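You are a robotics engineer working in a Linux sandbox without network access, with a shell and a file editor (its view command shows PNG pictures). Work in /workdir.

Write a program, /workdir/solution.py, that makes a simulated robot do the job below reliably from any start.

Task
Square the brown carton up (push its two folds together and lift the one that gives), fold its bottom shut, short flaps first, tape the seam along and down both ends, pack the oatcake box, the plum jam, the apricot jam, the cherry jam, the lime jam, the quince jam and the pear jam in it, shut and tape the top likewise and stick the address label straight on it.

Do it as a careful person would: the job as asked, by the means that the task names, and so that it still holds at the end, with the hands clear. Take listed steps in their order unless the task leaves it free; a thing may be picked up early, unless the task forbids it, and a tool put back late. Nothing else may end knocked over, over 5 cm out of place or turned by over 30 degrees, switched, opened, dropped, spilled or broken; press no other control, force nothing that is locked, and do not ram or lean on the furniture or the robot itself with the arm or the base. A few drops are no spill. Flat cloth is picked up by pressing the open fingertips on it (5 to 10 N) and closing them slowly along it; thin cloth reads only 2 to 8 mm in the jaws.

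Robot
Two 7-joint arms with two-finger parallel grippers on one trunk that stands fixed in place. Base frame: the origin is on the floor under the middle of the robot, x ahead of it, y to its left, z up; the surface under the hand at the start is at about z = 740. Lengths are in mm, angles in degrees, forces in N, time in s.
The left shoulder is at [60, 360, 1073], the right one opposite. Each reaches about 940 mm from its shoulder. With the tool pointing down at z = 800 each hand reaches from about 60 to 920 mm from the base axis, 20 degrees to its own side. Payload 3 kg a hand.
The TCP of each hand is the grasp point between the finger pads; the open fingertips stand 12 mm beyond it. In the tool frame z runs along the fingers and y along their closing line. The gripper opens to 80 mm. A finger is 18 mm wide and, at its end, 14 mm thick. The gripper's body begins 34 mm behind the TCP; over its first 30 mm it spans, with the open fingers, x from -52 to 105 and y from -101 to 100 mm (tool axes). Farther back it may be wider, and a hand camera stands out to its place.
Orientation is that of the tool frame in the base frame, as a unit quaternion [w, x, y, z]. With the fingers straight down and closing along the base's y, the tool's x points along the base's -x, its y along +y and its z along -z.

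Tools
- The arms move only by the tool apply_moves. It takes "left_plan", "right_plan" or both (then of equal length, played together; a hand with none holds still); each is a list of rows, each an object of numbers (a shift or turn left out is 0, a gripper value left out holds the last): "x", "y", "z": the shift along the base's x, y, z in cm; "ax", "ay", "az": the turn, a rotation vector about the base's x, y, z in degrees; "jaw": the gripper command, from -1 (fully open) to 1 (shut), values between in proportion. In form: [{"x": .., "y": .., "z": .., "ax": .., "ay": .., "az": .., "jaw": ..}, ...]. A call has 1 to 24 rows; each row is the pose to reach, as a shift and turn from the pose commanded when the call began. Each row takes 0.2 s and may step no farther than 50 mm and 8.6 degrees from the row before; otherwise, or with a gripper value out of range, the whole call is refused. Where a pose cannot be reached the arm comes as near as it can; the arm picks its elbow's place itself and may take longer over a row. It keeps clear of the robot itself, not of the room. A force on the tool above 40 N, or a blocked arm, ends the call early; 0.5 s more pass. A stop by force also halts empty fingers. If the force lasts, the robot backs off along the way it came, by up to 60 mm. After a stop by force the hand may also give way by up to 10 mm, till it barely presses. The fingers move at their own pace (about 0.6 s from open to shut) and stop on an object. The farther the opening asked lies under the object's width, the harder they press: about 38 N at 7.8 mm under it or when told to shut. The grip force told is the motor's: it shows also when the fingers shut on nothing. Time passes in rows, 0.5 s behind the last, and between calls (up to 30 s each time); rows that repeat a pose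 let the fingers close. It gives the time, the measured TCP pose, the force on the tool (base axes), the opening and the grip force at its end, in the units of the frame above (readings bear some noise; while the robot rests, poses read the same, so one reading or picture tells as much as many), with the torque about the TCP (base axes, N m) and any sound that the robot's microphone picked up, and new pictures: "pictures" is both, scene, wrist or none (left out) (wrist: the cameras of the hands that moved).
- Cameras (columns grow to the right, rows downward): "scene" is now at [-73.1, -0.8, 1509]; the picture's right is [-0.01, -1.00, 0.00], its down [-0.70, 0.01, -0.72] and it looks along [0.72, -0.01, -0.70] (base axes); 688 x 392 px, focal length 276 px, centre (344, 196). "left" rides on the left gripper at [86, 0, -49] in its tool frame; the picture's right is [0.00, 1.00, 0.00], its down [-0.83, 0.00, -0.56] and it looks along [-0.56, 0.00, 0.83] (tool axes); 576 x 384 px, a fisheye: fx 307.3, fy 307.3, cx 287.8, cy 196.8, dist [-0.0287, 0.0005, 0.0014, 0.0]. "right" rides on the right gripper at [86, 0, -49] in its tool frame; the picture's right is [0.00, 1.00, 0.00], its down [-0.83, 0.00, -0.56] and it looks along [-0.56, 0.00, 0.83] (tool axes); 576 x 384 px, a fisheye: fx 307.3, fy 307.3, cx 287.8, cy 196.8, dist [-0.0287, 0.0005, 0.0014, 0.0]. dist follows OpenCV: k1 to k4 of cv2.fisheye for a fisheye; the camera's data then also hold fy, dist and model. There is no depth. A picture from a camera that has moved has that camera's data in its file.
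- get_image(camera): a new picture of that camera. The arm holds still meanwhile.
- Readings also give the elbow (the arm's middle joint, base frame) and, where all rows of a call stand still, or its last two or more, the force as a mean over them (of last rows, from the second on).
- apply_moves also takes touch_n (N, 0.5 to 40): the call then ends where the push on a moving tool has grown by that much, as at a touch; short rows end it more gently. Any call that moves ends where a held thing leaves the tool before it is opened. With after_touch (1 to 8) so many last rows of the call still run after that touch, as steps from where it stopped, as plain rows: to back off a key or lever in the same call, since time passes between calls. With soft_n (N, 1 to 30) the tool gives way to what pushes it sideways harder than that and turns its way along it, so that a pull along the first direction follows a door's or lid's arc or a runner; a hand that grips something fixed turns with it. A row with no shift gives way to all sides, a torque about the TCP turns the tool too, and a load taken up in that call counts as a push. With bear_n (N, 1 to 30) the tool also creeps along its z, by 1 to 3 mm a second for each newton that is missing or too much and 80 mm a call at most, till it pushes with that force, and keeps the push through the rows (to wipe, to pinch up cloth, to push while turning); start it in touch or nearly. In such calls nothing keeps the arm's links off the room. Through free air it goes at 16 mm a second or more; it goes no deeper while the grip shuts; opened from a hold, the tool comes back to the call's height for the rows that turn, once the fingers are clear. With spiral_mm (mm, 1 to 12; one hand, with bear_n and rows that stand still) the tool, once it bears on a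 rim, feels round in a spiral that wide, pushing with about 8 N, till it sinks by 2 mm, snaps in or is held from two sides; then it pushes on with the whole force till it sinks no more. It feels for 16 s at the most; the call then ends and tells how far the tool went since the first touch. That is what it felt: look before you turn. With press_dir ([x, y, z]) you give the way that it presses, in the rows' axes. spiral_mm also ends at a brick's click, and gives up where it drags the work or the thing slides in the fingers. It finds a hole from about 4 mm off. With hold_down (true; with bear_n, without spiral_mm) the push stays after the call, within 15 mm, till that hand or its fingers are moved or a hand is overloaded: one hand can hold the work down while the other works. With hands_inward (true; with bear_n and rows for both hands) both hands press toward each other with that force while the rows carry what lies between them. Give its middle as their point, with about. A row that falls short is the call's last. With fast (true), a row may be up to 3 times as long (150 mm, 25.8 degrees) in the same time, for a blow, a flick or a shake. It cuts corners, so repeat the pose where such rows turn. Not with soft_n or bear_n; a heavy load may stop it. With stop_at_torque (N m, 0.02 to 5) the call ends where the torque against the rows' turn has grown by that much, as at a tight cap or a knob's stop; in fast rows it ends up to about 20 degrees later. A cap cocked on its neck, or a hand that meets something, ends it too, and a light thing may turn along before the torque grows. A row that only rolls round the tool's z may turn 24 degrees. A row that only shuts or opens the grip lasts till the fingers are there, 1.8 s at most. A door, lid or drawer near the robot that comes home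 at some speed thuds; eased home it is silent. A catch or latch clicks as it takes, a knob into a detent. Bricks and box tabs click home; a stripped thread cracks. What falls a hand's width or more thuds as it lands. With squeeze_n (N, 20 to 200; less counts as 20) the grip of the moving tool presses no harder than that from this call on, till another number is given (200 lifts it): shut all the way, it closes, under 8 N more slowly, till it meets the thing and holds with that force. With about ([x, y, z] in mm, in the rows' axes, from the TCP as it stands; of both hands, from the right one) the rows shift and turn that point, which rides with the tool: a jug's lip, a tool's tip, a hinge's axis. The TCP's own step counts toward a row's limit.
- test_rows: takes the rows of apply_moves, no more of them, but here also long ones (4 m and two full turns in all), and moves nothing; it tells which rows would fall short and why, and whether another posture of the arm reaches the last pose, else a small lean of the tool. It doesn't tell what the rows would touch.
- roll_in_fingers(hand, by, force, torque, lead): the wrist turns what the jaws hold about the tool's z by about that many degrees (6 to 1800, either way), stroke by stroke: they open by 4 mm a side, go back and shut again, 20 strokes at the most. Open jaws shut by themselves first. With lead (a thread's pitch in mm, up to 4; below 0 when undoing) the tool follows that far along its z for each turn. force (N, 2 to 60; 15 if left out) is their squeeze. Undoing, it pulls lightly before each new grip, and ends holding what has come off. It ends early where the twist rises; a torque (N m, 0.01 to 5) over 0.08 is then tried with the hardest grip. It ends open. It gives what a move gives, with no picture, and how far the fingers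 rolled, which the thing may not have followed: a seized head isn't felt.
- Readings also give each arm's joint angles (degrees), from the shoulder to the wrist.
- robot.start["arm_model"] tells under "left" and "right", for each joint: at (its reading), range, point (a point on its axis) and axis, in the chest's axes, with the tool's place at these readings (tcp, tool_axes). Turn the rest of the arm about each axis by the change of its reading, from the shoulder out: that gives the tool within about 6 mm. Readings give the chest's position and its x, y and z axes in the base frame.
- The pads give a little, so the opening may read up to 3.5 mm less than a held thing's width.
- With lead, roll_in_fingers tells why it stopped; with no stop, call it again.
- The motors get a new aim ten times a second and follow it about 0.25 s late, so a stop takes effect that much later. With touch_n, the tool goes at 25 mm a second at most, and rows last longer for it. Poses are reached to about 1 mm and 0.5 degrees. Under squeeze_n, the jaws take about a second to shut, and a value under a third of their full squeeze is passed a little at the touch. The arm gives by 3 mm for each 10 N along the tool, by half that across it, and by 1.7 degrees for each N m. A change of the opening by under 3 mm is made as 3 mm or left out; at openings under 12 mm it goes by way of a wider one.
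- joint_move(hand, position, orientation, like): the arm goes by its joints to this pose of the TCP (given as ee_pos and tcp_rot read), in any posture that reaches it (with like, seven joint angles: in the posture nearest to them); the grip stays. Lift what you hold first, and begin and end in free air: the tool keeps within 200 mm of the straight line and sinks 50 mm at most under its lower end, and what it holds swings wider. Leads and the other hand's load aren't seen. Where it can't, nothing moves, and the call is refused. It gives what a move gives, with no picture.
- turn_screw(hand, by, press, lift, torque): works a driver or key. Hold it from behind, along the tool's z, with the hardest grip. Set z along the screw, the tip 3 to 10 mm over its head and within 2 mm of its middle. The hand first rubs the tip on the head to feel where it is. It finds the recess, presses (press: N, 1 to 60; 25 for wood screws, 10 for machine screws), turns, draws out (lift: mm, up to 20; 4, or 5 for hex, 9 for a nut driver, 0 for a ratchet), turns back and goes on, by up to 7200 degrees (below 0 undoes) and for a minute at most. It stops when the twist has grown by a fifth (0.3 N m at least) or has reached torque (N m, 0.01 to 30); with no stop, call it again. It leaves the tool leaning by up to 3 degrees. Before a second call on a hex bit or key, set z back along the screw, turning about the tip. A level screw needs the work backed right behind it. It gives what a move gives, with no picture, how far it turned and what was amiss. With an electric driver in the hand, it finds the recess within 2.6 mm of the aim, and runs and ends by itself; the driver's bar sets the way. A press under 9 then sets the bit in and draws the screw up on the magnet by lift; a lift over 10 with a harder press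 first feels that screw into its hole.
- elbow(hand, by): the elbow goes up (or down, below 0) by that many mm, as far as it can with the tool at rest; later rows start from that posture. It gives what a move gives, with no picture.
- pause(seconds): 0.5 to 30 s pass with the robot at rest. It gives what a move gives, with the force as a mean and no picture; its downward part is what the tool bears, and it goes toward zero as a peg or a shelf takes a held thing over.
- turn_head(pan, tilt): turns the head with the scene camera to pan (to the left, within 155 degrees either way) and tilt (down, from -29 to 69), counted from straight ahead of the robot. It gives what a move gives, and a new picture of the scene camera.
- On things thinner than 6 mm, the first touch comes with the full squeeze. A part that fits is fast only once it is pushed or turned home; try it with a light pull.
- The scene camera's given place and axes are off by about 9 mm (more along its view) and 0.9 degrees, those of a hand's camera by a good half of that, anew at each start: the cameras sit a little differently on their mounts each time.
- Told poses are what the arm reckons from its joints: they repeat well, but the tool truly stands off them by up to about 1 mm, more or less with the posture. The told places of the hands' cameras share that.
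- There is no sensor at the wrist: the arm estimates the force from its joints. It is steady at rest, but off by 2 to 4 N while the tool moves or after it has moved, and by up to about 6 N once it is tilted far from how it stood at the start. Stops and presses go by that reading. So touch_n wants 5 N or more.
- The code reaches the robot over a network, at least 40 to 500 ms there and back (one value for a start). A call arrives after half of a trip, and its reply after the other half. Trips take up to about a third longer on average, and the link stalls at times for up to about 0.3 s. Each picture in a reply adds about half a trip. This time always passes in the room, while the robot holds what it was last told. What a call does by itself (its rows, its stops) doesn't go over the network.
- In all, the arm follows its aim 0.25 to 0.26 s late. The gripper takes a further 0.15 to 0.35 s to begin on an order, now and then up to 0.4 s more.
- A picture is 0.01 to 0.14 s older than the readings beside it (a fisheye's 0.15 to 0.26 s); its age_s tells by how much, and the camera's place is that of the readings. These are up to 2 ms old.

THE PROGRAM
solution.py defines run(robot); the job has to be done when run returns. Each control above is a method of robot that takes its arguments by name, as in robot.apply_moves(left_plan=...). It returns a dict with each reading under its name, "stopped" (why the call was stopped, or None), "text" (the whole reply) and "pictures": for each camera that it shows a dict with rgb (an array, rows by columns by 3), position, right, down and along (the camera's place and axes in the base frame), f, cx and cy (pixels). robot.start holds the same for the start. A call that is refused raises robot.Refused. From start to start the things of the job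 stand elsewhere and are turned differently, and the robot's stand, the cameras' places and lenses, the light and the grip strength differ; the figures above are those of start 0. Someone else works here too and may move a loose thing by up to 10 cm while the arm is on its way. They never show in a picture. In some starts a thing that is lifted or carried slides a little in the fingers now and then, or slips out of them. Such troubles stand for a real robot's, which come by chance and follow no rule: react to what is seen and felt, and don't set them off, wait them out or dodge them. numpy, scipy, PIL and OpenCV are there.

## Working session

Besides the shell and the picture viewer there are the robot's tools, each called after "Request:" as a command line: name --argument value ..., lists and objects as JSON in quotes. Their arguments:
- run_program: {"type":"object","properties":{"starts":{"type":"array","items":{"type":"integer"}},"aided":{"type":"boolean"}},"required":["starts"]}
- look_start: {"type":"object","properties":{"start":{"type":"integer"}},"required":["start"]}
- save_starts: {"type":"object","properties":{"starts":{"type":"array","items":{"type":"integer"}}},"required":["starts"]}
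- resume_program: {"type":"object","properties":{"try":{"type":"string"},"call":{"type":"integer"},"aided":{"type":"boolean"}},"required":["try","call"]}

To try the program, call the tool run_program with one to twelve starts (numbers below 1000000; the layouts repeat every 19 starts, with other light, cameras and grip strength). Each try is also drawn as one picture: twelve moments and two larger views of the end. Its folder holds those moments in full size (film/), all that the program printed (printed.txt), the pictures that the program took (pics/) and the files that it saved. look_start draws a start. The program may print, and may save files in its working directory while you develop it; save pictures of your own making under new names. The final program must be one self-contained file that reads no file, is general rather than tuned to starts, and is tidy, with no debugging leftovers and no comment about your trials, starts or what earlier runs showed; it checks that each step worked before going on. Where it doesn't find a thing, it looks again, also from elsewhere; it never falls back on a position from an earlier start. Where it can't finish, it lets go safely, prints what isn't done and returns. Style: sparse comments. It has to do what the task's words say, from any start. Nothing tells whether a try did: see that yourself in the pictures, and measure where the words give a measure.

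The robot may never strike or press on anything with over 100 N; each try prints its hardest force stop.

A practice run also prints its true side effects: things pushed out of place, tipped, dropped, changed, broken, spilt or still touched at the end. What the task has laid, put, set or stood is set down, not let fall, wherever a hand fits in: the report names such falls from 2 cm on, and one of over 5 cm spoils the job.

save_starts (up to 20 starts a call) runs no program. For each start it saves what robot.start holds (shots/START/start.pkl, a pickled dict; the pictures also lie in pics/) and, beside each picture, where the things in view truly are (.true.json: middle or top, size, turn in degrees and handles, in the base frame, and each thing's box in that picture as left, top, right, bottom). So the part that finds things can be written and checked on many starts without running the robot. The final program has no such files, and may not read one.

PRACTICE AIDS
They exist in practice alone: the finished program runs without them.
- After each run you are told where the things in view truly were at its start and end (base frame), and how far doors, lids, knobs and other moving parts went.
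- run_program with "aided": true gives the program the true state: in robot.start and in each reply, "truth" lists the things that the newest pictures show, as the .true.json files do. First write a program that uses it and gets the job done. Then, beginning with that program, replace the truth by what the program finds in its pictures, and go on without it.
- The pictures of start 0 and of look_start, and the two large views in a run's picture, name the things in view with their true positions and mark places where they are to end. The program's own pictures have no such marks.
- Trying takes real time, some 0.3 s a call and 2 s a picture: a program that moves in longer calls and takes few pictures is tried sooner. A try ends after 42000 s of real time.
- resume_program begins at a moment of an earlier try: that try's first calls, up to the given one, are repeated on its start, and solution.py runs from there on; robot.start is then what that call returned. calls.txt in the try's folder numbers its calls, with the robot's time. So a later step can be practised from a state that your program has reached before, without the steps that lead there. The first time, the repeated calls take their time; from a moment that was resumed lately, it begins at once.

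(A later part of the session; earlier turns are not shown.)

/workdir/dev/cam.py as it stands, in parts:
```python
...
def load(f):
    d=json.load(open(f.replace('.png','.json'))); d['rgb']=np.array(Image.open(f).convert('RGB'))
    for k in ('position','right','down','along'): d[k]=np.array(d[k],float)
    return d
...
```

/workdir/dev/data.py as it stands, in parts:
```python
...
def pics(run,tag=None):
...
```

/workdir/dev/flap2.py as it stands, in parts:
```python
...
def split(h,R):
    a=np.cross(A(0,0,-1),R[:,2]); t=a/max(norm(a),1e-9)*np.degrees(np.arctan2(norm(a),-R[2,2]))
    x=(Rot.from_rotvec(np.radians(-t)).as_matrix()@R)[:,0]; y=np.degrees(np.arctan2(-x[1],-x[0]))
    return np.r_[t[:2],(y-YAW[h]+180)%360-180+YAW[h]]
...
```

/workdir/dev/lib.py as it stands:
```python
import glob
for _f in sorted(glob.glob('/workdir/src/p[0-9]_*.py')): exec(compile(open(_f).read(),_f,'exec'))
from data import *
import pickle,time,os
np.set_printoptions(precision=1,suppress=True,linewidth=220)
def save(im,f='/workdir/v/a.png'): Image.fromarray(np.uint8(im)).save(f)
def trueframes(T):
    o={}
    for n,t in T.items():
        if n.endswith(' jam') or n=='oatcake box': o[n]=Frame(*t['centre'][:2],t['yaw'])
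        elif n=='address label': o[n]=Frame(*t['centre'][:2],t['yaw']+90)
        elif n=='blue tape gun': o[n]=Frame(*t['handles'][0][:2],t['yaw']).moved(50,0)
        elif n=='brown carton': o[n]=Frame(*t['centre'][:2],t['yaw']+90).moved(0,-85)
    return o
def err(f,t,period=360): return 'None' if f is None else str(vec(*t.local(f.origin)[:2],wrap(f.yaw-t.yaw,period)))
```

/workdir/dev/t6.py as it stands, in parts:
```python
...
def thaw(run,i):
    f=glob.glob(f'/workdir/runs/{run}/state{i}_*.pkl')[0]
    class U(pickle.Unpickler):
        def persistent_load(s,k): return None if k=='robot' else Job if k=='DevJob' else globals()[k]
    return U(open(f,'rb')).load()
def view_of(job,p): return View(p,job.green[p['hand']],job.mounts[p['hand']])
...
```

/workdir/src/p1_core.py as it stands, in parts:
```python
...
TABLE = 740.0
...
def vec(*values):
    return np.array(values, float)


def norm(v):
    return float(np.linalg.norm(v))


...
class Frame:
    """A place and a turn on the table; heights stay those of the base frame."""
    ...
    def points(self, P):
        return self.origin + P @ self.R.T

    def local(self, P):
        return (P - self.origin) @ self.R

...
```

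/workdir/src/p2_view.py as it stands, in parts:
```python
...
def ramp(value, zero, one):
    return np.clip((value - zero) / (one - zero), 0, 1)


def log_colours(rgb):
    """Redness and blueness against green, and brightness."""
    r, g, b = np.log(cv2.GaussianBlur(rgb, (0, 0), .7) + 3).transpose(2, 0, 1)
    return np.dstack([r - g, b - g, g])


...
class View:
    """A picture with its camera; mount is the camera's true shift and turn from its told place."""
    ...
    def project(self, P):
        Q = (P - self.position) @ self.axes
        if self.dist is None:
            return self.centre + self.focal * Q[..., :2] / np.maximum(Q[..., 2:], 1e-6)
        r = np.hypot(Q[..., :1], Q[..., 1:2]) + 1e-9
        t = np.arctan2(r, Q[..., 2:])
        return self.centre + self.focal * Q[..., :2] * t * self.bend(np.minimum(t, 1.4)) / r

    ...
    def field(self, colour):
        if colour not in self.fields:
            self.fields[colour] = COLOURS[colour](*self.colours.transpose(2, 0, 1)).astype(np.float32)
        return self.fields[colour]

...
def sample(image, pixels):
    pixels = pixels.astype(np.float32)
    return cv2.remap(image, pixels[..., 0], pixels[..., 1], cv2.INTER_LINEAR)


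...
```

```bash
cd /workdir/src; sed -n 280,456p p6_job.py
```

```text
            zone = np.r_[zone, floor(self.bot.table.moved(200, SIDES[hand] * (self.bot.half_width - 35)), 200, 35)]
        self.put_on_table(hand, zone)
        return bool(raising)

    def handle(self, hand, errand):
        """Does an errand with a thing in the hand, and begins anew when that slips out."""
        lost = None
        for _ in range(5):
            try:
                if lost:
                    self.look_for(hand, lost)
                return errand()
            except Slipped:
                require(hand in self.held, 'a hand lost its hold')
                lost, _ = self.held.pop(hand)
                self.bot.load[hand] = np.zeros((0, 3))
                self.bot.grip(hand, 80)
                lost.frame = Frame(*self.bot.pose(hand)[0][:2], lost.frame.yaw)
                self.bot.things.append(lost)
        raise Trouble('things keep slipping out of the fingers')

    def look_over(self):
        """Makes sure of where the loose things are now."""
        self.bot.travel({h: [(vec(40, s * 310, 1050), DOWN, 80)] for h, s in SIDES.items()}, self.bot.table)
        views = dict(zip(SIDES, self.look(*SIDES)))
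        for thing in self.bot.things:
            seen, known = [views[self.hand_for(thing)]], thing.frame
            if thing is not self.carton and not thing.kind.fit(seen, known):
                if self.refind(thing, seen, kinds=[thing.kind]) and thing.frame.distance(known) < 15:
                    thing.frame = known

    def hand_for(self, thing):
        return LEFT if thing.frame.y > self.work.y else RIGHT

    def squaring_paths(self, slide):
        """Both hands' waypoints for opening the flat carton and for standing it up."""
        flat = self.carton.frame
        return {h: [flat.pose(*w) for w in sum(opening_legs(side, 0, slide), [])]
                + sum(tumbling_legs(side, flat.moved(*slide).moved(0, -47), self.work, **TURN_UP), [])
                for h, side in SIDES.items()}

    def best_slide(self):
        """How the carton should slide while it is opened, so that the hands reach it and keep off the tools."""
        def cost(slide):
            paths = self.squaring_paths(slide)
            P = footprint(BASE, paths[LEFT] + paths[RIGHT])
            from_edge = self.bot.table.local(self.carton.frame.moved(*slide).at(0, -47, 0))[0]
            wrists = self.bot.table.local(np.array([p - 295 * R[:, 2] for p, R, _ in paths[LEFT] + paths[RIGHT]]))
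            return (max([695] + [stretch(h, *w[:2]) for h in SIDES for w in paths[h]]) + norm(slide) / 100
                    + max(0, abs(wrists[:, 1]).max() + 15 - self.bot.half_width)
                    + max(0, 20 - min(thing.gap(P).min() for thing in (self.gun, self.label))) + max(0, 115 - from_edge))

        if cost((0, 0, 0)) < 698:
            return 0, 0, 0
        return min(product((0, -35, -70), (30, 0, -30, -60, -90, -120), vec(0, -.5, -1) * self.carton.frame.yaw), key=cost)

    def squaring_zone(self):
        P = [footprint(BASE, path) for path in self.squaring_paths(self.slide).values()]
        return np.concatenate(P + [floor(self.carton.frame, 136, 215), floor(self.work, 95, 130),
                                   floor(self.carton.frame.moved(*self.slide).moved(0, -47), 136, 130)])

    def tumbling_zone(self, start, how):
        P = [footprint(BASE, sum(tumbling_legs(side, start, self.work, **how), [])) for side in SIDES.values()]
        return np.concatenate(P + [floor(self.work, 95, 130)])

    def gun_zone(self):
        near, home = within_reach(self.gun.frame), self.gun_home or self.gun.frame
        drags = [footprint(place, grasps(GUN, [BY_TAIL])) for place in (near, home) if near.distance(home) > 5]
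        return np.concatenate([footprint(near, grasps(GUN, [BY_NECK])), *drags])

    def loose(self):
        return [t for t in self.goods if t in self.bot.things]

    def stand_aside(self, thing, zone):
        """Moves a thing out of a zone, if possible to where it may stay till it is packed."""
        hand = self.hand_for(thing)
        later = [self.gun_zone(), self.tumbling_zone(self.work, TURN_OVER)]
        if self.box in self.loose() and thing is not self.box:
            later += [footprint(self.box.frame, grasps(self.box.kind, [0]))]

        def errand():
            return ((self.pick(hand, thing, PITCHES) or self.pick(hand, thing, (0, 30, -30, 42, -42, -50), (-14, 14)))
                    and self.put_on_table(hand, np.concatenate([zone, *later]), zone))

        return self.handle(hand, errand)

    def make_room(self, zone):
        """Stands goods aside that are in a zone, or that will be hard to reach."""
        moved = False
        for _ in range(14):
            awkward = [t for t in self.loose()
                       if t.gap(zone).min() < 18 or norm((t.frame.origin - SHOULDERS[self.hand_for(t)])[:2]) > 790]
            if awkward:
                moved = any(self.stand_aside(thing, zone) for thing in awkward)
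                require(moved, f'the {awkward[0].name} is out of reach')
            elif moved:
                self.look_over()
                moved = False
            else:
                return

    def thin_out(self, place, size):
        """Stands one of the goods that are nearest to a place aside. Tells if it could."""
        near = [t for t in self.loose() if t.kind is not FALLEN_JAR and t.frame.distance(place) < 200]
        return any(self.stand_aside(t, floor(place, size, size)) for t in sorted(near, key=lambda t: t.frame.distance(place))[:3])

    def fetch(self, hand, thing, pitch):
        """Picks a thing up as it has to be held for packing; first moves it or a neighbour if need be."""
        for left in 4, 3, 2, 1, 0:
            if self.pick(hand, thing, (pitch,)):
                return
            require(left and self.thin_out(thing.frame, 50), f'the {thing.name} is out of reach')

    def drag_gun(self, goal):
        """Slides the tape gun by its tail to a place that depends on where it lies."""
        require(self.pick(RIGHT, self.gun, [BY_TAIL], lift=0), 'the tape gun is out of reach')
        self.gun_home = self.gun_home or self.gun.frame
        place = goal(self.gun.frame)
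        self.bot.play({RIGHT: [self.held[RIGHT][1][:2]]}, place, step=10)
        self.let_go(RIGHT, 14, 88)
        self.gun.frame = place
        self.bot.things.append(self.gun)

    def take_gun(self):
        for _ in range(3):
            self.make_room(self.gun_zone())
            if within_reach(self.gun.frame).distance(self.gun.frame):
                self.handle(RIGHT, lambda: self.drag_gun(within_reach))
            if self.pick(RIGHT, self.gun, [BY_NECK]):
                self.gun_home = self.gun_home or self.gun.frame
                return
        raise Trouble('the tape gun is out of reach')

    def return_gun(self):
        def errand():
            if RIGHT not in self.held:
                self.take_gun()
            self.gun.frame = within_reach(self.gun_home)
            self.put_on_table(RIGHT)

        self.handle(RIGHT, errand)
        if self.gun.frame.distance(self.gun_home) > 32:
            self.handle(RIGHT, lambda: self.drag_gun(lambda _: self.gun_home))

    def free_places(self, hand, thing, keep_free):
        """Some good places for a thing on one hand's side, in all its turns."""
        bot, places = self.bot, []
        foot = thing.corners()[::2]
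        yaws, turns = {JAR: ([0], range(0, 360, 30)), FALLEN_JAR: ([180], (0, -30, 30))}.get(thing.kind, ((0, 45, 90, 135), (0, 180)))
        for x in np.arange(35, 420, 12):
            for y in np.arange(bot.half_width - 48, -100, -12):
                for yaw in yaws:
                    frame = bot.table.moved(x, SIDES[hand] * y, yaw)
                    reach = norm((frame.origin - SHOULDERS[hand])[:2])
                    if reach > 780 or (frame.y > self.work.y) != (hand == LEFT):
                        continue
                    spare = Thing(thing.kind, frame).gap(keep_free).min()
                    if spare > 22:
                        room = min(bot.gap(frame.points(foot)).min(), bot.table.local(frame.points(foot))[:, 0].min() + 10)
                        if room > 10:
                            places.append((min(room, 40) + min(spare, 40) / 2 - max(0, reach - 750) / 2
                                           - frame.distance(thing.frame) / 25, frame))
        apart = []
        for _, f in sorted(places, key=lambda place: -place[0]):
            if len(apart) < 9 and all(f.distance(g) > 30 for g in apart):
                apart.append(f)
        return [f.moved(0, 0, yaw) for f in apart for yaw in turns]

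    # ---- the steps

    def begin(self, legs, *args, hands=SIDES, like=None, frame=None):
        """Travels to where a manoeuvre on the carton starts; gives its legs, ready to play."""
        legs = {h: legs(SIDES[h], *args) for h in hands}
        self.bot.travel({h: sum(legs[h], []) for h in hands}, frame or self.carton.frame, like)
        return [dict(zip(hands, leg)) for leg in zip(*legs.values())]

    def back_out(self):
```

```bash
cd /workdir/src; cat x_fall.py; cat ../dev/t64.py; cat dbg.py; cat go.sh; ls /workdir; ls /workdir/runs 2>/dev/null | tail -30
```

```text
def topple_box(job,way):
    bot=job.bot; box=job.box; hand=job.hand_for(box)
    def errand():
        require(job.pick(hand,box,(0,)),'no pick')
        g=job.held[hand][1]
        box.blocks=[(0,0,55,70,0,TABLE+60)]
        places=job.free_places(hand,box,floor(job.work,110,200)) or [box.frame]; box.blocks=BOX.blocks
        R=Rx(way*42); pose=(vec(0,0,TABLE+16)+R@vec(0,0,57),R@g[1],80)
        f,_=job.choose(hand,[(f,pose) for f in places],box)
        bot.travel({hand:[offset(pose[:2],0,0,z) for z in (60,0,60)]},f); bot.play({hand:[pose[:2]]},f,step=12)
        with suppress(Trouble): bot.grip(hand,80)
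        bot.shift({hand:f.R@R@UP*60},step=20)
        del job.held[hand]; bot.load[hand]=np.zeros((0,3)); box.frame=f; bot.things.append(box)
    job.handle(hand,errand); job.handle(hand,lambda: job.look_for(hand,box))
def lay_jar(job,jar,yaws,away,roll):
    bot=job.bot; hand=job.hand_for(jar); side=SIDES[hand]
    def errand():
        require(job.pick(hand,jar,(-30,)),'no pick')
        p,R,o=job.held[hand][1]; y0=bearing(-R[:,0]); R=Rz(-y0)@R; p=Rz(-y0)@p
        M=Ry(48*np.sign(R[0,2]))
        pose=(vec(0,0,TABLE+21)+M@(p-vec(0,0,TABLE)),M@R,76); d=0 if R[0,2]>0 else 180
        opts=[(bot.table.moved(x,side*(bot.half_width+15-a),yw+d),pose) for x in range(45,260,20) for a in (away,away+10,away+20,away+40) for yw in yaws]
        opts=[o for o in opts if min(bot.gap(o[0].at(k*np.sign(R[0,2]),0,TABLE)) for k in (0,50))>30 and bot.table.local(o[0].at(90*np.sign(R[0,2]),0,0))[0]>30]
        f,_=job.choose(hand,opts,jar)
        bot.travel({hand:[offset(pose[:2],0,0,z) for z in (60,0,60)]},f); bot.play({hand:[pose[:2]]},f,step=12)
        with suppress(Trouble): bot.grip(hand,80)
        bot.shift({hand:UP*90},step=20)
        del job.held[hand]; bot.load[hand]=np.zeros((0,3)); f=f.moved(55*np.sign(R[0,2]),0); jar.frame=f; bot.things.append(jar)
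        if roll:
            R=Rx(side*6)@Rz(side*90)@DOWN; T=bot.table; x,y,_=T.local(f.origin)
            path=[by_point((x,y-side*50,TABLE+z),R,(0,0,12),0) for z in (90,28)]+[by_point((x,side*(bot.half_width-45),TABLE+28),R,(0,0,12),0)]
            bot.travel({hand:path[:2]},T); bot.play({hand:path[1:2]},T,step=15)
            with suppress(Stopped): bot.play({hand:path[2:]},T,step=3,touch_n=8)
            bot.shift({hand:vec(0,-side*30,90)},step=15)
    job.handle(hand,errand); job.robot.say('LAID',jar.name); job.handle(hand,lambda: job.look_for(hand,jar)); job.look_at(hand,jar.frame,960,50,0); print(job.robot.T[jar.name]['centre'],jar.frame.origin)
def drive(robot,first,last,state=None,n=0):
    r=Spy(robot); job=DevJob(r); r.tag='survey'; job.survey(); open(f'state1_{r.n}.pkl','wb').write(freeze(job)); r.tag='fall'
    k=int(abs(robot.start['right_ee_pos'][0])*10)%2
    right=sorted((j for j in job.goods[1:] if job.hand_for(j)==RIGHT),key=lambda j:j.frame.y)
    left=sorted((j for j in job.goods[1:] if job.hand_for(j)==LEFT),key=lambda j:-j.frame.y)
    for name,act in (('roll',lambda: lay_jar(job,right[0],(0,180),125,True)),('roll2',lambda: lay_jar(job,left[0],(0,180,30,150),125,True))):
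        try: act(); print(name,'ok',r.n,job.box.kind is FALLEN_BOX)
        except Exception as e:
            print(name,'FAIL',r.n,'>'.join(f'{x.name}:{x.lineno}' for x in traceback.extract_tb(e.__traceback__)[1:]),repr(e))
            if job.held: return
from t6 import *
SOLID=Kind('jar','solid',FALLEN_JAR.rims,[True],FALLEN_JAR.yaws,[])
def cases():
  for run in sorted(os.listdir('/workdir/runs')):
    if run[:3] not in ('085','086','087','088','095','097','098'): continue
    fs=sorted(glob.glob(f'/workdir/runs/{run}/state*_*.pkl')) or sorted(glob.glob(f'/workdir/runs/08[24]_{run[4:]}/state*_*.pkl'))
    if not fs: continue
    job=thaw(fs[0].split('/')[3],int(fs[0].split('state')[1].split('_')[0])); TT={}
    for p in pics(run):
        TT.update(p['truth']); w=p['rec']['where']
        if 'look_at' not in w: continue
        v=view_of(job,p)
        for n,t in p['truth'].items():
            if n.endswith('jam') and 760<t['centre'][2]<768 and norm(v.position[:2]-t['centre'][:2])<230:
                F=trueframes(TT); job.bot.things=[Thing(JAR if k.endswith('jam') else {'oatcake box':BOX,'address label':LABEL,'blue tape gun':GUN,'brown carton':FLAT}[k],f) for k,f in F.items() if k!=n and not(k=='brown carton' and p['rec']['tag']=='packing')]
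                if p['rec']['tag']=='packing': c=Thing(FLAT,job.work); c.blocks=bounds(TOP_UP(SPREAD)); job.bot.things.append(c)
                yield run,p,v,n,t,job
if __name__=='__main__':
  for run,p,v,n,t,job in cases():
    f=Frame(*t['centre'][:2],0); jar=Thing(JAR,Frame(*(v.position[:2]+(f.origin[:2]-v.position[:2])*.3),0))
    s,g=FALLEN_JAR.search([v],f,60,60)[0]; lid=LID_ON_EDGE.search([v],g,12,12)[0][0]; so=SOLID.search([v],g,12,12)[0][0]
    FALLEN_JAR.least=0; false=[round(a,2) for a,b in job.sightings(FALLEN_JAR,jar,[v],400) if b.distance(f)>30]
    up=[(round(a,2),round(b.distance(f))) for a,b in job.sightings(JAR,jar,[v],400) if JAR.fit([v],b)]
    print(run,p['rec']['n'],n[:4],'wall%4.0f'%(job.bot.half_width+15-abs(job.bot.table.local(f.origin)[1])),'s %.2f solid %.2f lid %.2f jar %.2f'%(s,so,lid,JAR.search([v],g,120,120)[0][0]),(g.origin-f.origin)[:2],round(wrap(g.yaw-t['yaw']-90,180)),round(wrap(g.yaw)),'false',false,'up',up)
# ---- development only
import json, sys, time, pickle, traceback, os, copy
np.set_printoptions(precision=1,suppress=True,linewidth=220)
class Spy:
    def __init__(s,r,n=0): s.r=r; s.start=r.start; s.Refused=r.Refused; s.n=n; s.tag=''; s.truth={}; s.T={}; s.log=open('log.jsonl','w')
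    def say(s,*a):
        s.log.write(json.dumps(dict(call='say',n=s.n,tag=s.tag,text=' '.join(map(str,a))))+'\n'); s.log.flush()
    def __getattr__(s,name):
        f=getattr(s.r,name)
        def call(**k):
            try: out=f(**k)
            except s.Refused as e: s.say('REFUSED',name,e); raise
            s.n+=1
            rec={a:v for a,v in out.items() if a not in('pictures','text')}; rec.update(n=s.n,call=name,tag=s.tag)
            fr=[x for x in traceback.extract_stack()[:-1] if x.filename.endswith('solution.py')]
            rec['where']='>'.join(f'{x.name}:{x.lineno}' for x in fr if x.name not in('run','<lambda>','send','<module>','<listcomp>','drive'))
            note=' / '.join(l for l in out['text'].split('\n') if l.strip() and not l.startswith(('time_s','left_','right_','chest','head','truth','stops so far','picture')) and 'joints allow' not in l)
            rec['note']=note
            if name=='get_image':
                s.truth[k['camera']]={t['name']:t for t in out.get('truth') or []}; s.T.update(s.truth[k['camera']]); p=out['pictures'][k['camera']]
                rec['camera']=k['camera']; rec['pic']={a:v for a,v in p.items() if a!='rgb'}
                rec['file']=f"p{s.n:03d}_{k['camera']}.png"; cv2.imwrite(rec['file'],np.asarray(p['rgb'])[...,::-1]); rec['note']=''
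            else: rec.pop('truth',None)
            s.log.write(json.dumps(rec,default=lambda a:np.asarray(a).tolist())+'\n'); s.log.flush()
            return out
        return call
def oracle(T,shape,angles,old):
    C={k[13:]:v for k,v in T.items() if k.startswith('brown carton')}
    ang=[C[k]['now'] if 'back' not in k else 180-C[k]['now'] for k in ('left wall','right wall','back wall') if k in C]
    W={k:vec(*C[k]['centre']) for k in ('left wall','right wall') if k in C}
    if len(W)==2: c=(W['left wall']+W['right wall'])/2; f=Frame(*c[:2],bearing(W['left wall']-W['right wall'])-90)
    else:
        k=next(iter(W)); ax=[C[n]['axis'] for n in C if n.endswith('flap') and n.startswith(('left','right'))]
        yaw=wrap(bearing(ax[0]),180) if ax else old.yaw
        f=Frame(*W[k][:2],yaw).moved(0,-122 if k[0]=='l' else 122)
    if shape is lying: return f,ang[:1],ang[:1]
    part=' bottom flap' if shape is BOTTOM_UP else ' top flap'
    names=('left','right')+(('back','front') if shape is BOTTOM_UP else ('front','back'))
    return f,[C[n+part]['now'] if n+part in C else a for n,a in zip(names,angles)],ang[:1]
ORACLE=False
def trueframe(T,thing):
    n={'label':'address label','tape gun':'blue tape gun','flat carton':'brown carton'}.get(thing.name,thing.name)
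    if n not in T: return None
    t=T[n]
    if thing.kind is LABEL: return Frame(*t['centre'][:2],t['yaw']+90)
    if thing.kind is GUN: return Frame(*t['handles'][0][:2],t['yaw']).moved(50,0)
    if thing.kind is FLAT: return Frame(*t['centre'][:2],t['yaw']+90).moved(0,-85)
    return Frame(*t['centre'][:2],t['yaw'])
class DevJob(Job):
    def refind(s,thing,views,*a,**k):
        old=thing.frame; ok=Job.refind(s,thing,views,*a,**k); t=trueframe(s.robot.T,thing); f=thing.frame
        e=None if t is None else vec(*t.local(f.origin)[:2],0 if thing.kind is JAR else wrap(f.yaw-t.yaw,180))
        s.robot.say('REFIND' if not ok or f.distance(old)>5 or e is not None and abs(e).max()>2.5 else 'refind',thing.name,ok,'LYING'*(thing.kind is FALLEN_BOX),'moved',round(f.distance(old),1),'err',e); return ok
    def find_fallen(s,jar,views):
        ok=Job.find_fallen(s,jar,views); t=s.robot.T.get(jar.name); f=jar.frame
        s.robot.say('FALLEN',jar.name,ok,(round(f.x),round(f.y),round(f.yaw)),'true',t and t['centre'],'scores',[round(x[0],2) for x in FALLEN_JAR.search(views,f,200,200,2)]); return ok
    def fit_carton(s,shape,angles,choices=()):
        r=s.robot; T={}
        for h in SIDES: T.update(r.truth.get(h,{}))
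        try: tr=oracle(T,shape,angles,s.carton.frame) if T else None
        except Exception: tr=None
        got=Job.fit_carton(s,shape,angles,choices)
        d=lambda f:(round(f.x,1),round(f.y,1),round(f.yaw,1))
        r.say('CARTON',{lying:'lying',TOP_UP:'top',BOTTOM_UP:'bottom'}[shape],2,'guess',d(s.carton.frame),[round(a) for a in angles],'got',d(got[0]),[round(a) for a in got[1]],round(float(got[2]),2),*(('true',d(tr[0]),[round(a) for a in tr[1]],tr[2]) if tr else ()))
        return got
def freeze(job):
    K={JAR:'JAR',BOX:'BOX',FALLEN_BOX:'FALLEN_BOX',FALLEN_JAR:'FALLEN_JAR',LABEL:'LABEL',GUN:'GUN',FLAT:'FLAT'}
    class P(pickle.Pickler):
        def persistent_id(s,o):
            if isinstance(o,Kind): return K[o]
            if o is job.robot: return 'robot'
            if isinstance(o,type) and o.__name__ in globals() and globals()[o.__name__] is o and o.__module__!='numpy' and not o.__module__.startswith('scipy'): return o.__name__
    import io; f=io.BytesIO(); st=job.bot.state; job.bot.state=None; job.views=[]; P(f).dump(job); job.bot.state=st; return f.getvalue()
def thaw(data,robot):
    class U(pickle.Unpickler):
        def persistent_load(s,k): return robot if k=='robot' else globals()[k]
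    import io; job=U(io.BytesIO(data)).load(); job.bot.state=robot.start; return job
def drive(robot,first=0,last=99,state=None,n=0):
    r=Spy(robot,n); job=DevJob(r) if state is None else thaw(state,r); t0=time.time()
    for i,(name,step) in enumerate(job.steps()):
        if not first<=i<=last: continue
        r.tag=name; r.say('STEP',i,name,'wall',round(time.time()-t0))
        if i: open(f'state{i}_{r.n}.pkl','wb').write(freeze(job))
        try: step()
        except Exception as e:
            w='>'.join(f'{x.name}:{x.lineno}' for x in traceback.extract_tb(e.__traceback__)[1:])
            print('FAIL',i,name,r.n,w,repr(e)[:300]); r.say('FAIL',w,repr(e)); 
            for h in SIDES: r.get_image(camera=h)
            return job
        if i==0: r.say('THINGS',[(t.name[:5],round(t.frame.x),round(t.frame.y),round(t.frame.yaw)) for t in job.bot.things],'table',round(job.bot.table.x),round(job.bot.table.y),round(job.bot.table.yaw,1),job.bot.half_width)
    open(f'state{i+1 if last==99 else last+1}_{r.n}.pkl','wb').write(freeze(job))
    print('done',r.n,round(time.time()-t0)); return job
#!/bin/bash
# go.sh ORACLE first last [run]   builds the dev solution; with a run, embeds that run's state for the first step
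cd /workdir/src
python3 - "$@" <<'P' > /tmp/x_run.py
import sys,glob,base64
o,first,last=sys.argv[1:4]; print('ORACLE =',bool(int(o)))
if len(sys.argv)>4:
    f=glob.glob(f'/workdir/runs/{sys.argv[4]}/state{first}_*.pkl')[0]; n=int(f[:-4].split('_')[-1]); print('resume at call',n,file=sys.stderr)
    print(f'import base64\ndef run(robot): drive(robot,{first},{last},base64.b64decode({base64.b64encode(open(f,"rb").read())!r}),{n})')
else: print(f'def run(robot): drive(robot,{first},{last})')
P
./mk.sh dbg.py $EXTRA /tmp/x_run.py
__pycache__
dev
pics
runs
shots
solution.py
src
src_075
src_095
start0
v
089_start49
090_start48
090_start50
090_start58
090_start59
090_start60
090_start63
090_start64
090_start66
091_start50
092_start50
093_start50
094_start63
095_start51
095_start52
095_start53
095_start54
095_start55
095_start56
095_start57
095_start61
096_start51
096_start56
096_start57
096_start58
096_start60
096_start61
097_start57
097_start60
097_start61
```

```bash
cd /workdir/dev; cat t6.py; cat sheet.py; python3 lg.py 097_start57 'FALLEN|REFIND|LAID|FAIL' | cut -c1-220; ls /workdir/runs/097_start57
```

```text
from lib import *
import io
def thaw(run,i):
    f=glob.glob(f'/workdir/runs/{run}/state{i}_*.pkl')[0]
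    class U(pickle.Unpickler):
        def persistent_load(s,k): return None if k=='robot' else Job if k=='DevJob' else globals()[k]
    return U(open(f,'rb')).load()
def view_of(job,p): return View(p,job.green[p['hand']],job.mounts[p['hand']])
def draw(v,P,col=(255,0,0),im=None):
    im=v.rgb.copy()*1.6 if im is None else im
    for u in v.project(P): cv2.circle(im,tuple(np.int32(u*16)),12,col,-1,shift=4)
    return np.clip(im,0,255)
if __name__=='__main__':
  ims=[]
  for run,ns in (('068_start0',(129,)),('068_start3',(140,147))):
    job=thaw(run,1)
    TT={}
    for p in pics(run):
        TT.update(p['truth'])
        if p['rec']['n'] in ns:
            v=view_of(job,p); T=trueframes(TT); g=T['blue tape gun']; ims.append(draw(v,g.points(GUN.P)))
  save(np.hstack(ims))
import sys
from PIL import Image,ImageDraw
# sheet.py cols scale files...
cols=int(sys.argv[1]); sc=float(sys.argv[2]); ims=[]
for f in sys.argv[3:]:
    f,*c=f.split('@'); f=sorted(__import__('glob').glob(f))[-1]; a=Image.open(f).convert('RGB')
    if c: a=a.crop(tuple(map(int,c[0].split(','))))
    a=a.resize((int(a.width*sc),int(a.height*sc)),Image.LANCZOS); ImageDraw.Draw(a).text((3,3),f.split('/')[-1],fill=(255,255,0)); ims.append(a)
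w=max(a.width for a in ims);h=max(a.height for a in ims)
W=Image.new('RGB',(w*min(cols,len(ims)),h*((len(ims)+cols-1)//cols)))
for i,a in enumerate(ims): W.paste(a,((i%cols)*w,(i//cols)*h))
W.save('/workdir/v/a.png')
40 LAID quince jam
43 FALLEN quince jam False (745, -495, 180) true [738.0, -603.0, 764.0] scores [0.46, 0.22]
43 REFIND quince jam False  moved 0.0 err [108.1  -5.1   0. ]
46 FALLEN quince jam False (745, -495, 180) true [738.0, -603.0, 764.0] scores [0.46, 0.3]
46 REFIND quince jam False  moved 0.0 err [108.1  -5.1   0. ]
49 FALLEN quince jam False (745, -495, 180) true [738.0, -603.0, 764.0] scores [0.48, 0.17]
49 REFIND quince jam False  moved 0.0 err [108.1  -5.1   0. ]
52 FALLEN quince jam False (745, -495, 180) true [738.0, -603.0, 764.0] scores [0.47, 0.25]
52 REFIND quince jam False  moved 0.0 err [108.1  -5.1   0. ]
55 FALLEN quince jam False (745, -495, 180) true [738.0, -603.0, 764.0] scores [0.46, 0.25]
55 REFIND quince jam False  moved 0.0 err [108.1  -5.1   0. ]
58 FALLEN quince jam False (745, -495, 180) true [738.0, -603.0, 764.0] scores [0.49, 0.15]
58 REFIND quince jam False  moved 0.0 err [108.1  -5.1   0. ]
85 LAID cherry jam
88 FALLEN cherry jam False (745, 475, 180) true [738.0, 571.0, 765.0] scores [0.6, 0.22]
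88 REFIND cherry jam False  moved 0.0 err [-96.1  -5.3   0. ]
91 FALLEN cherry jam False (745, 475, 180) true [738.0, 571.0, 765.0] scores [0.57, 0.31]
91 REFIND cherry jam False  moved 0.0 err [-96.1  -5.3   0. ]
94 FALLEN cherry jam False (745, 475, 180) true [738.0, 571.0, 765.0] scores [0.6, 0.2]
94 REFIND cherry jam True  moved 203.2 err [-287.8   62.3    0. ]
calls.txt
film
film.png
log.jsonl
p003_left.png
p004_right.png
p007_left.png
p008_right.png
p011_left.png
p012_right.png
p015_left.png
p016_right.png
p019_left.png
p020_right.png
p023_right.png
p043_right.png
p046_right.png
p049_right.png
p052_right.png
p055_right.png
p058_right.png
p065_left.png
p088_left.png
p091_left.png
p094_left.png
p097_left.png
pics
printed.txt
solution.py
state1_20.pkl
```

```bash
cd /workdir/dev; python3 sheet.py 3 1 ../runs/097_start57/p043* ../runs/097_start57/p046* ../runs/097_start57/p049* ../runs/097_start57/p088* ../runs/097_start57/p091* ../runs/097_start57/p094*
```

```text
(no output)
```

View /workdir/v/a.png

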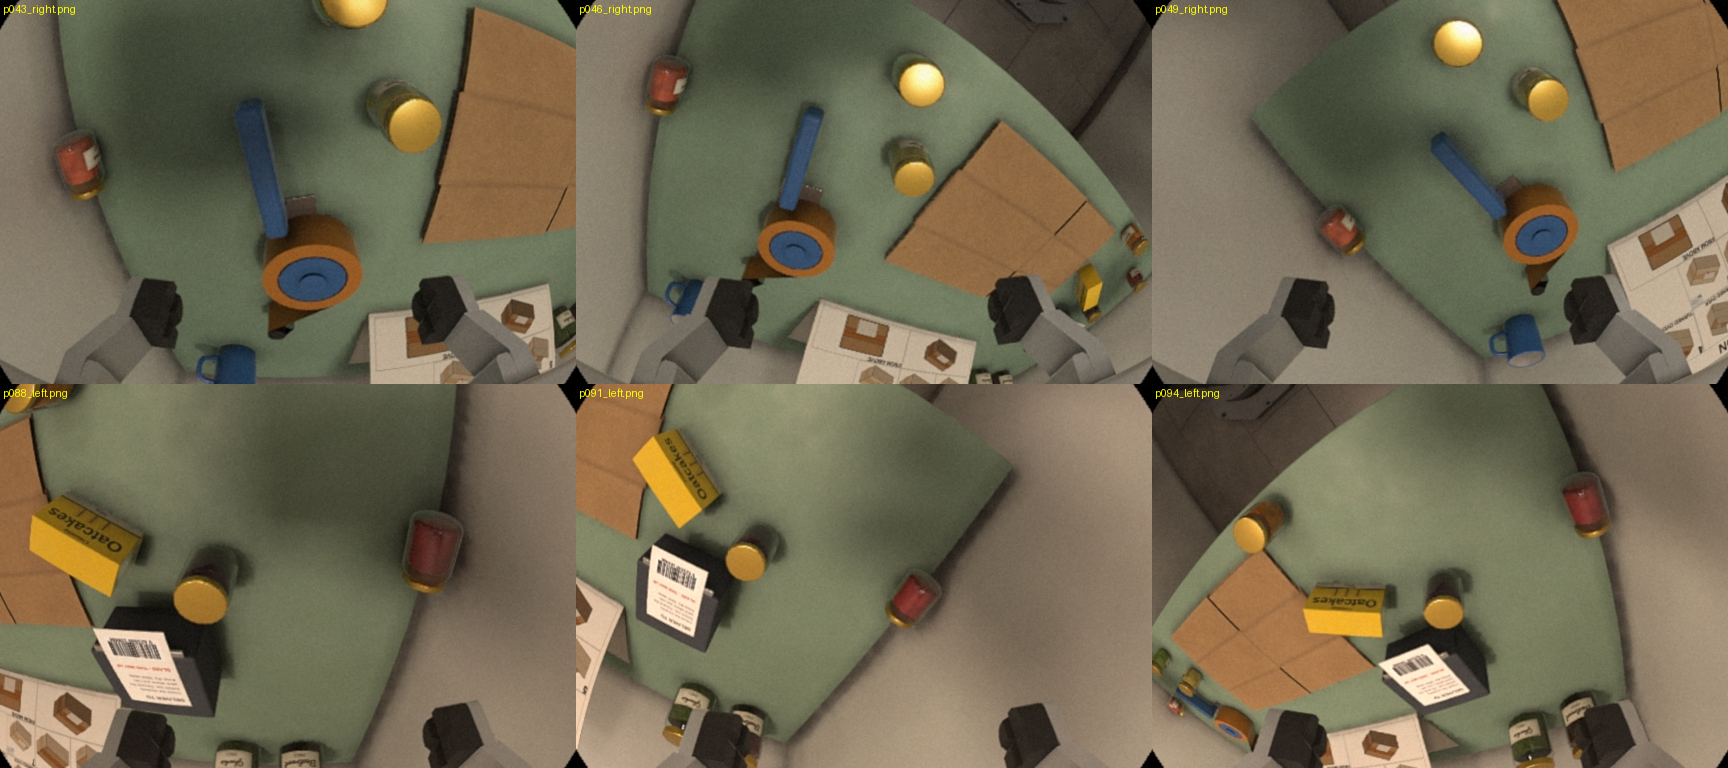

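```bash
cd /workdir/dev; cat lib.py | head -60; cat > t65.py <<'E'
from t6 import *
def cases():
  for run in sorted(os.listdir('/workdir/runs')):
    if run[:3] not in ('085','086','088','095','096','097','098'): continue
    fs=sorted(glob.glob(f'/workdir/runs/{run}/state*_*.pkl')) or sorted(glob.glob(f'/workdir/runs/08[24]_{run[4:]}/state*_*.pkl'))
    if not fs: continue
    job=thaw(fs[0].split('/')[3],int(fs[0].split('state')[1].split('_')[0])); TT={}
    for p in pics(run):
        TT.update(p['truth']); w=p['rec']['where']
        if 'look_at' not in w: continue
        v=view_of(job,p)
        for n,t in p['truth'].items():
            if n.endswith('jam') and 760<t['centre'][2]<768 and norm(v.position[:2]-t['centre'][:2])<260:
                yield run,p,n,t,dict(TT),job.green[p['hand']],job.mounts[p['hand']],(job.bot.table.x,job.bot.table.y,job.bot.table.yaw,job.bot.half_width,job.work.x,job.work.y,job.work.yaw)
import pickle
C=list(cases()); pickle.dump(C,open('/tmp/fallen.pkl','wb')); print(len(C))
import collections
print(collections.Counter((c[0],c[2]) for c in C))
E
cd ../src; ./go.sh 0 0 99; cd ../dev; python3 t65.py
```

```text
import glob
for _f in sorted(glob.glob('/workdir/src/p[0-9]_*.py')): exec(compile(open(_f).read(),_f,'exec'))
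from data import *
import pickle,time,os
np.set_printoptions(precision=1,suppress=True,linewidth=220)
def save(im,f='/workdir/v/a.png'): Image.fromarray(np.uint8(im)).save(f)
def trueframes(T):
    o={}
    for n,t in T.items():
        if n.endswith(' jam') or n=='oatcake box': o[n]=Frame(*t['centre'][:2],t['yaw'])
        elif n=='address label': o[n]=Frame(*t['centre'][:2],t['yaw']+90)
        elif n=='blue tape gun': o[n]=Frame(*t['handles'][0][:2],t['yaw']).moved(50,0)
        elif n=='brown carton': o[n]=Frame(*t['centre'][:2],t['yaw']+90).moved(0,-85)
    return o
def err(f,t,period=360): return 'None' if f is None else str(vec(*t.local(f.origin)[:2],wrap(f.yaw-t.yaw,period)))
72
Counter({('086_start19', 'quince jam'): 8, ('088_start26', 'pear jam'): 8, ('088_start26', 'quince jam'): 7, ('088_start26', 'apricot jam'): 6, ('086_start19', 'pear jam'): 5, ('088_start26', 'cherry jam'): 5, ('086_start19', 'apricot jam'): 4, ('086_start19', 'cherry jam'): 4, ('097_start57', 'quince jam'): 4, ('097_start61', 'cherry jam'): 4, ('095_start51', 'pear jam'): 3, ('097_start57', 'cherry jam'): 3, ('097_start61', 'quince jam'): 3, ('086_start19', 'lime jam'): 2, ('088_start26', 'plum jam'): 2, ('088_start26', 'lime jam'): 2, ('097_start60', 'plum jam'): 2})
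```

```bash
cd /workdir/dev; cat > t66.py <<'E'
from t6 import *
C=pickle.load(open('/tmp/fallen.pkl','rb'))
def back(v,k=75):
    small=cv2.resize(np.uint8(np.clip(v.rgb,0,255)),None,fx=.5,fy=.5,interpolation=cv2.INTER_AREA)
    return cv2.resize(cv2.medianBlur(small,k),v.rgb.shape[1::-1]).astype(np.float32)
if __name__=='__main__':
  ims=[]
  seen=set()
  for run,p,n,t,TT,g,m,tb in C:
    if (run,n) in seen: continue
    seen.add((run,n)); v=View(p,g,m)
    d=log_colours(v.rgb)-log_colours(back(v))
    f=ramp(np.hypot(d[...,0],d[...,1]),.08,.16)
    f2=ramp(np.linalg.norm(d*(1,1,.2),axis=2),.08,.16)
    u=np.int32(v.project(vec(*t['centre']))); 
    def crop(a):
        a=a if a.ndim==3 else np.dstack([a*255]*3)
        a=np.pad(a,((90,90),(90,90),(0,0))); return a[u[1]+10:u[1]+170,u[0]+10:u[0]+170]
    ims.append(np.vstack([crop(np.clip(v.rgb*1.4,0,255)),crop(v.field('solid')),crop(f),crop(v.field('gold'))]))
  while len(ims)%9: ims.append(0*ims[0])
  save(np.vstack([np.hstack(ims[i:i+9]) for i in range(0,len(ims),9)]))
E
python3 t66.py
```

```text
(no output)
```

View /workdir/v/a.png

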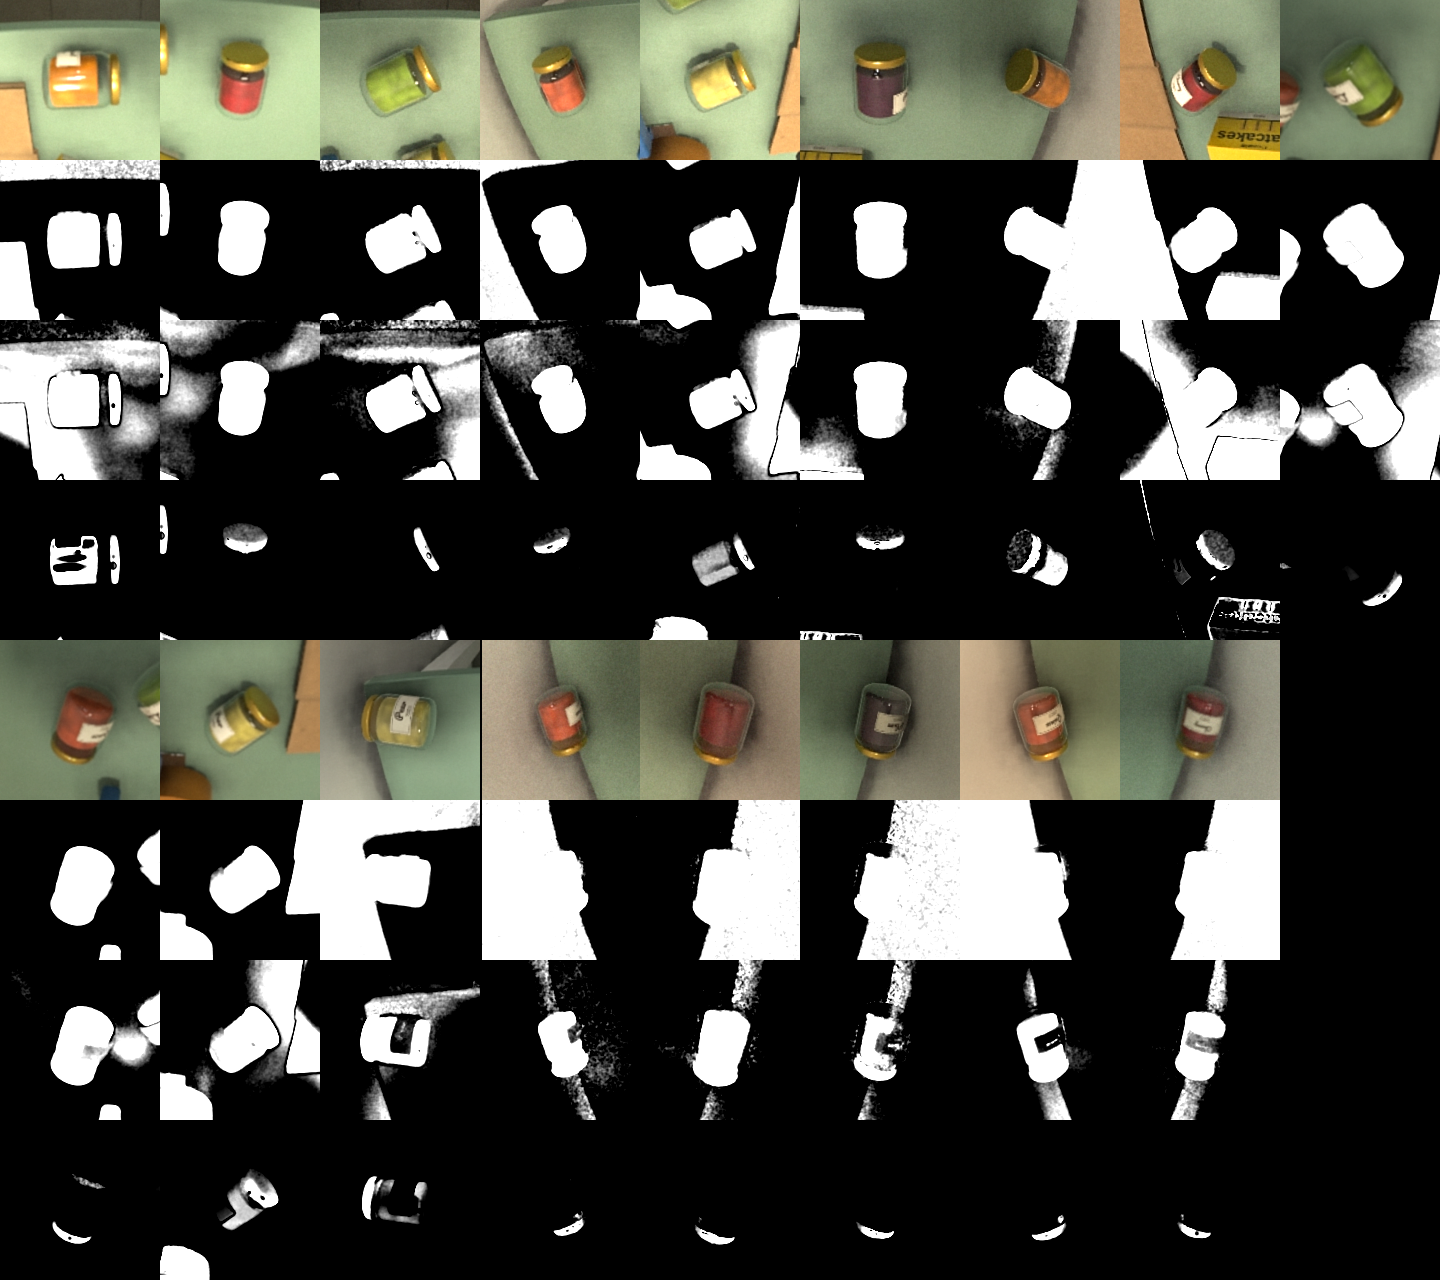

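```bash
cd /workdir/dev; cat > t67.py <<'E'
from t6 import *
np.set_printoptions(precision=2)
C=pickle.load(open('/tmp/fallen.pkl','rb')); seen=set()
for run,p,n,t,TT,g,m,tb in C:
    if (run,n) in seen or run[:3] not in('097','095'): continue
    seen.add((run,n)); v=View(p,g,m); T=Frame(*tb[:3]); x,y,_=T.local(vec(*t['centre'])); s=np.sign(y)
    def col(P): return np.median(sample(v.colours,v.project(P)[None])[0],0)
    xs=x+np.r_[-70:-45:5,45:70:5]
    print(run[4:],n[:4],'y',round(abs(y)-tb[3]),'wall',*[col(T.points(np.c_[xs,0*xs+s*(tb[3]+d),0*xs+TABLE+25])) for d in (5,15,30,60)],'jam',col(vec(*t['centre'])+np.array([(i,j,0) for i in range(-15,16,3) for j in range(-15,16,3)])))
E
python3 t67.py
```

```text
start51 pear y -49 wall [ 0.16  0.09 -0.38] [ 0.16  0.08 -0.3 ] [ 0.15  0.08 -0.21] [ 0.16  0.09 -0.16] jam [ 0.21  0.   -0.16]
start57 quin y -12 wall [ 0.17  0.09 -0.21] [ 0.17  0.1  -0.16] [ 0.17  0.09 -0.08] [0.17 0.09 0.03] jam [ 0.76 -0.11 -0.49]
start57 cher y -14 wall [ 0.16  0.08 -0.53] [ 0.15  0.07 -0.43] [ 0.15  0.09 -0.34] [ 0.16  0.09 -0.25] jam [ 0.66  0.1  -1.01]
start60 plum y -9 wall [ 0.15  0.06 -0.67] [ 0.14  0.07 -0.49] [ 0.15  0.08 -0.37] [ 0.14  0.08 -0.27] jam [ 0.24  0.07 -0.81]
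start61 quin y -5 wall [ 0.16  0.08 -0.35] [ 0.16  0.08 -0.25] [ 0.16  0.09 -0.15] [ 0.17  0.09 -0.03] jam [ 0.3   0.   -0.33]
start61 cher y -12 wall [ 0.16  0.09 -0.29] [ 0.16  0.09 -0.23] [ 0.16  0.09 -0.12] [ 0.17  0.1  -0.01] jam [ 0.22  0.04 -0.08]
```

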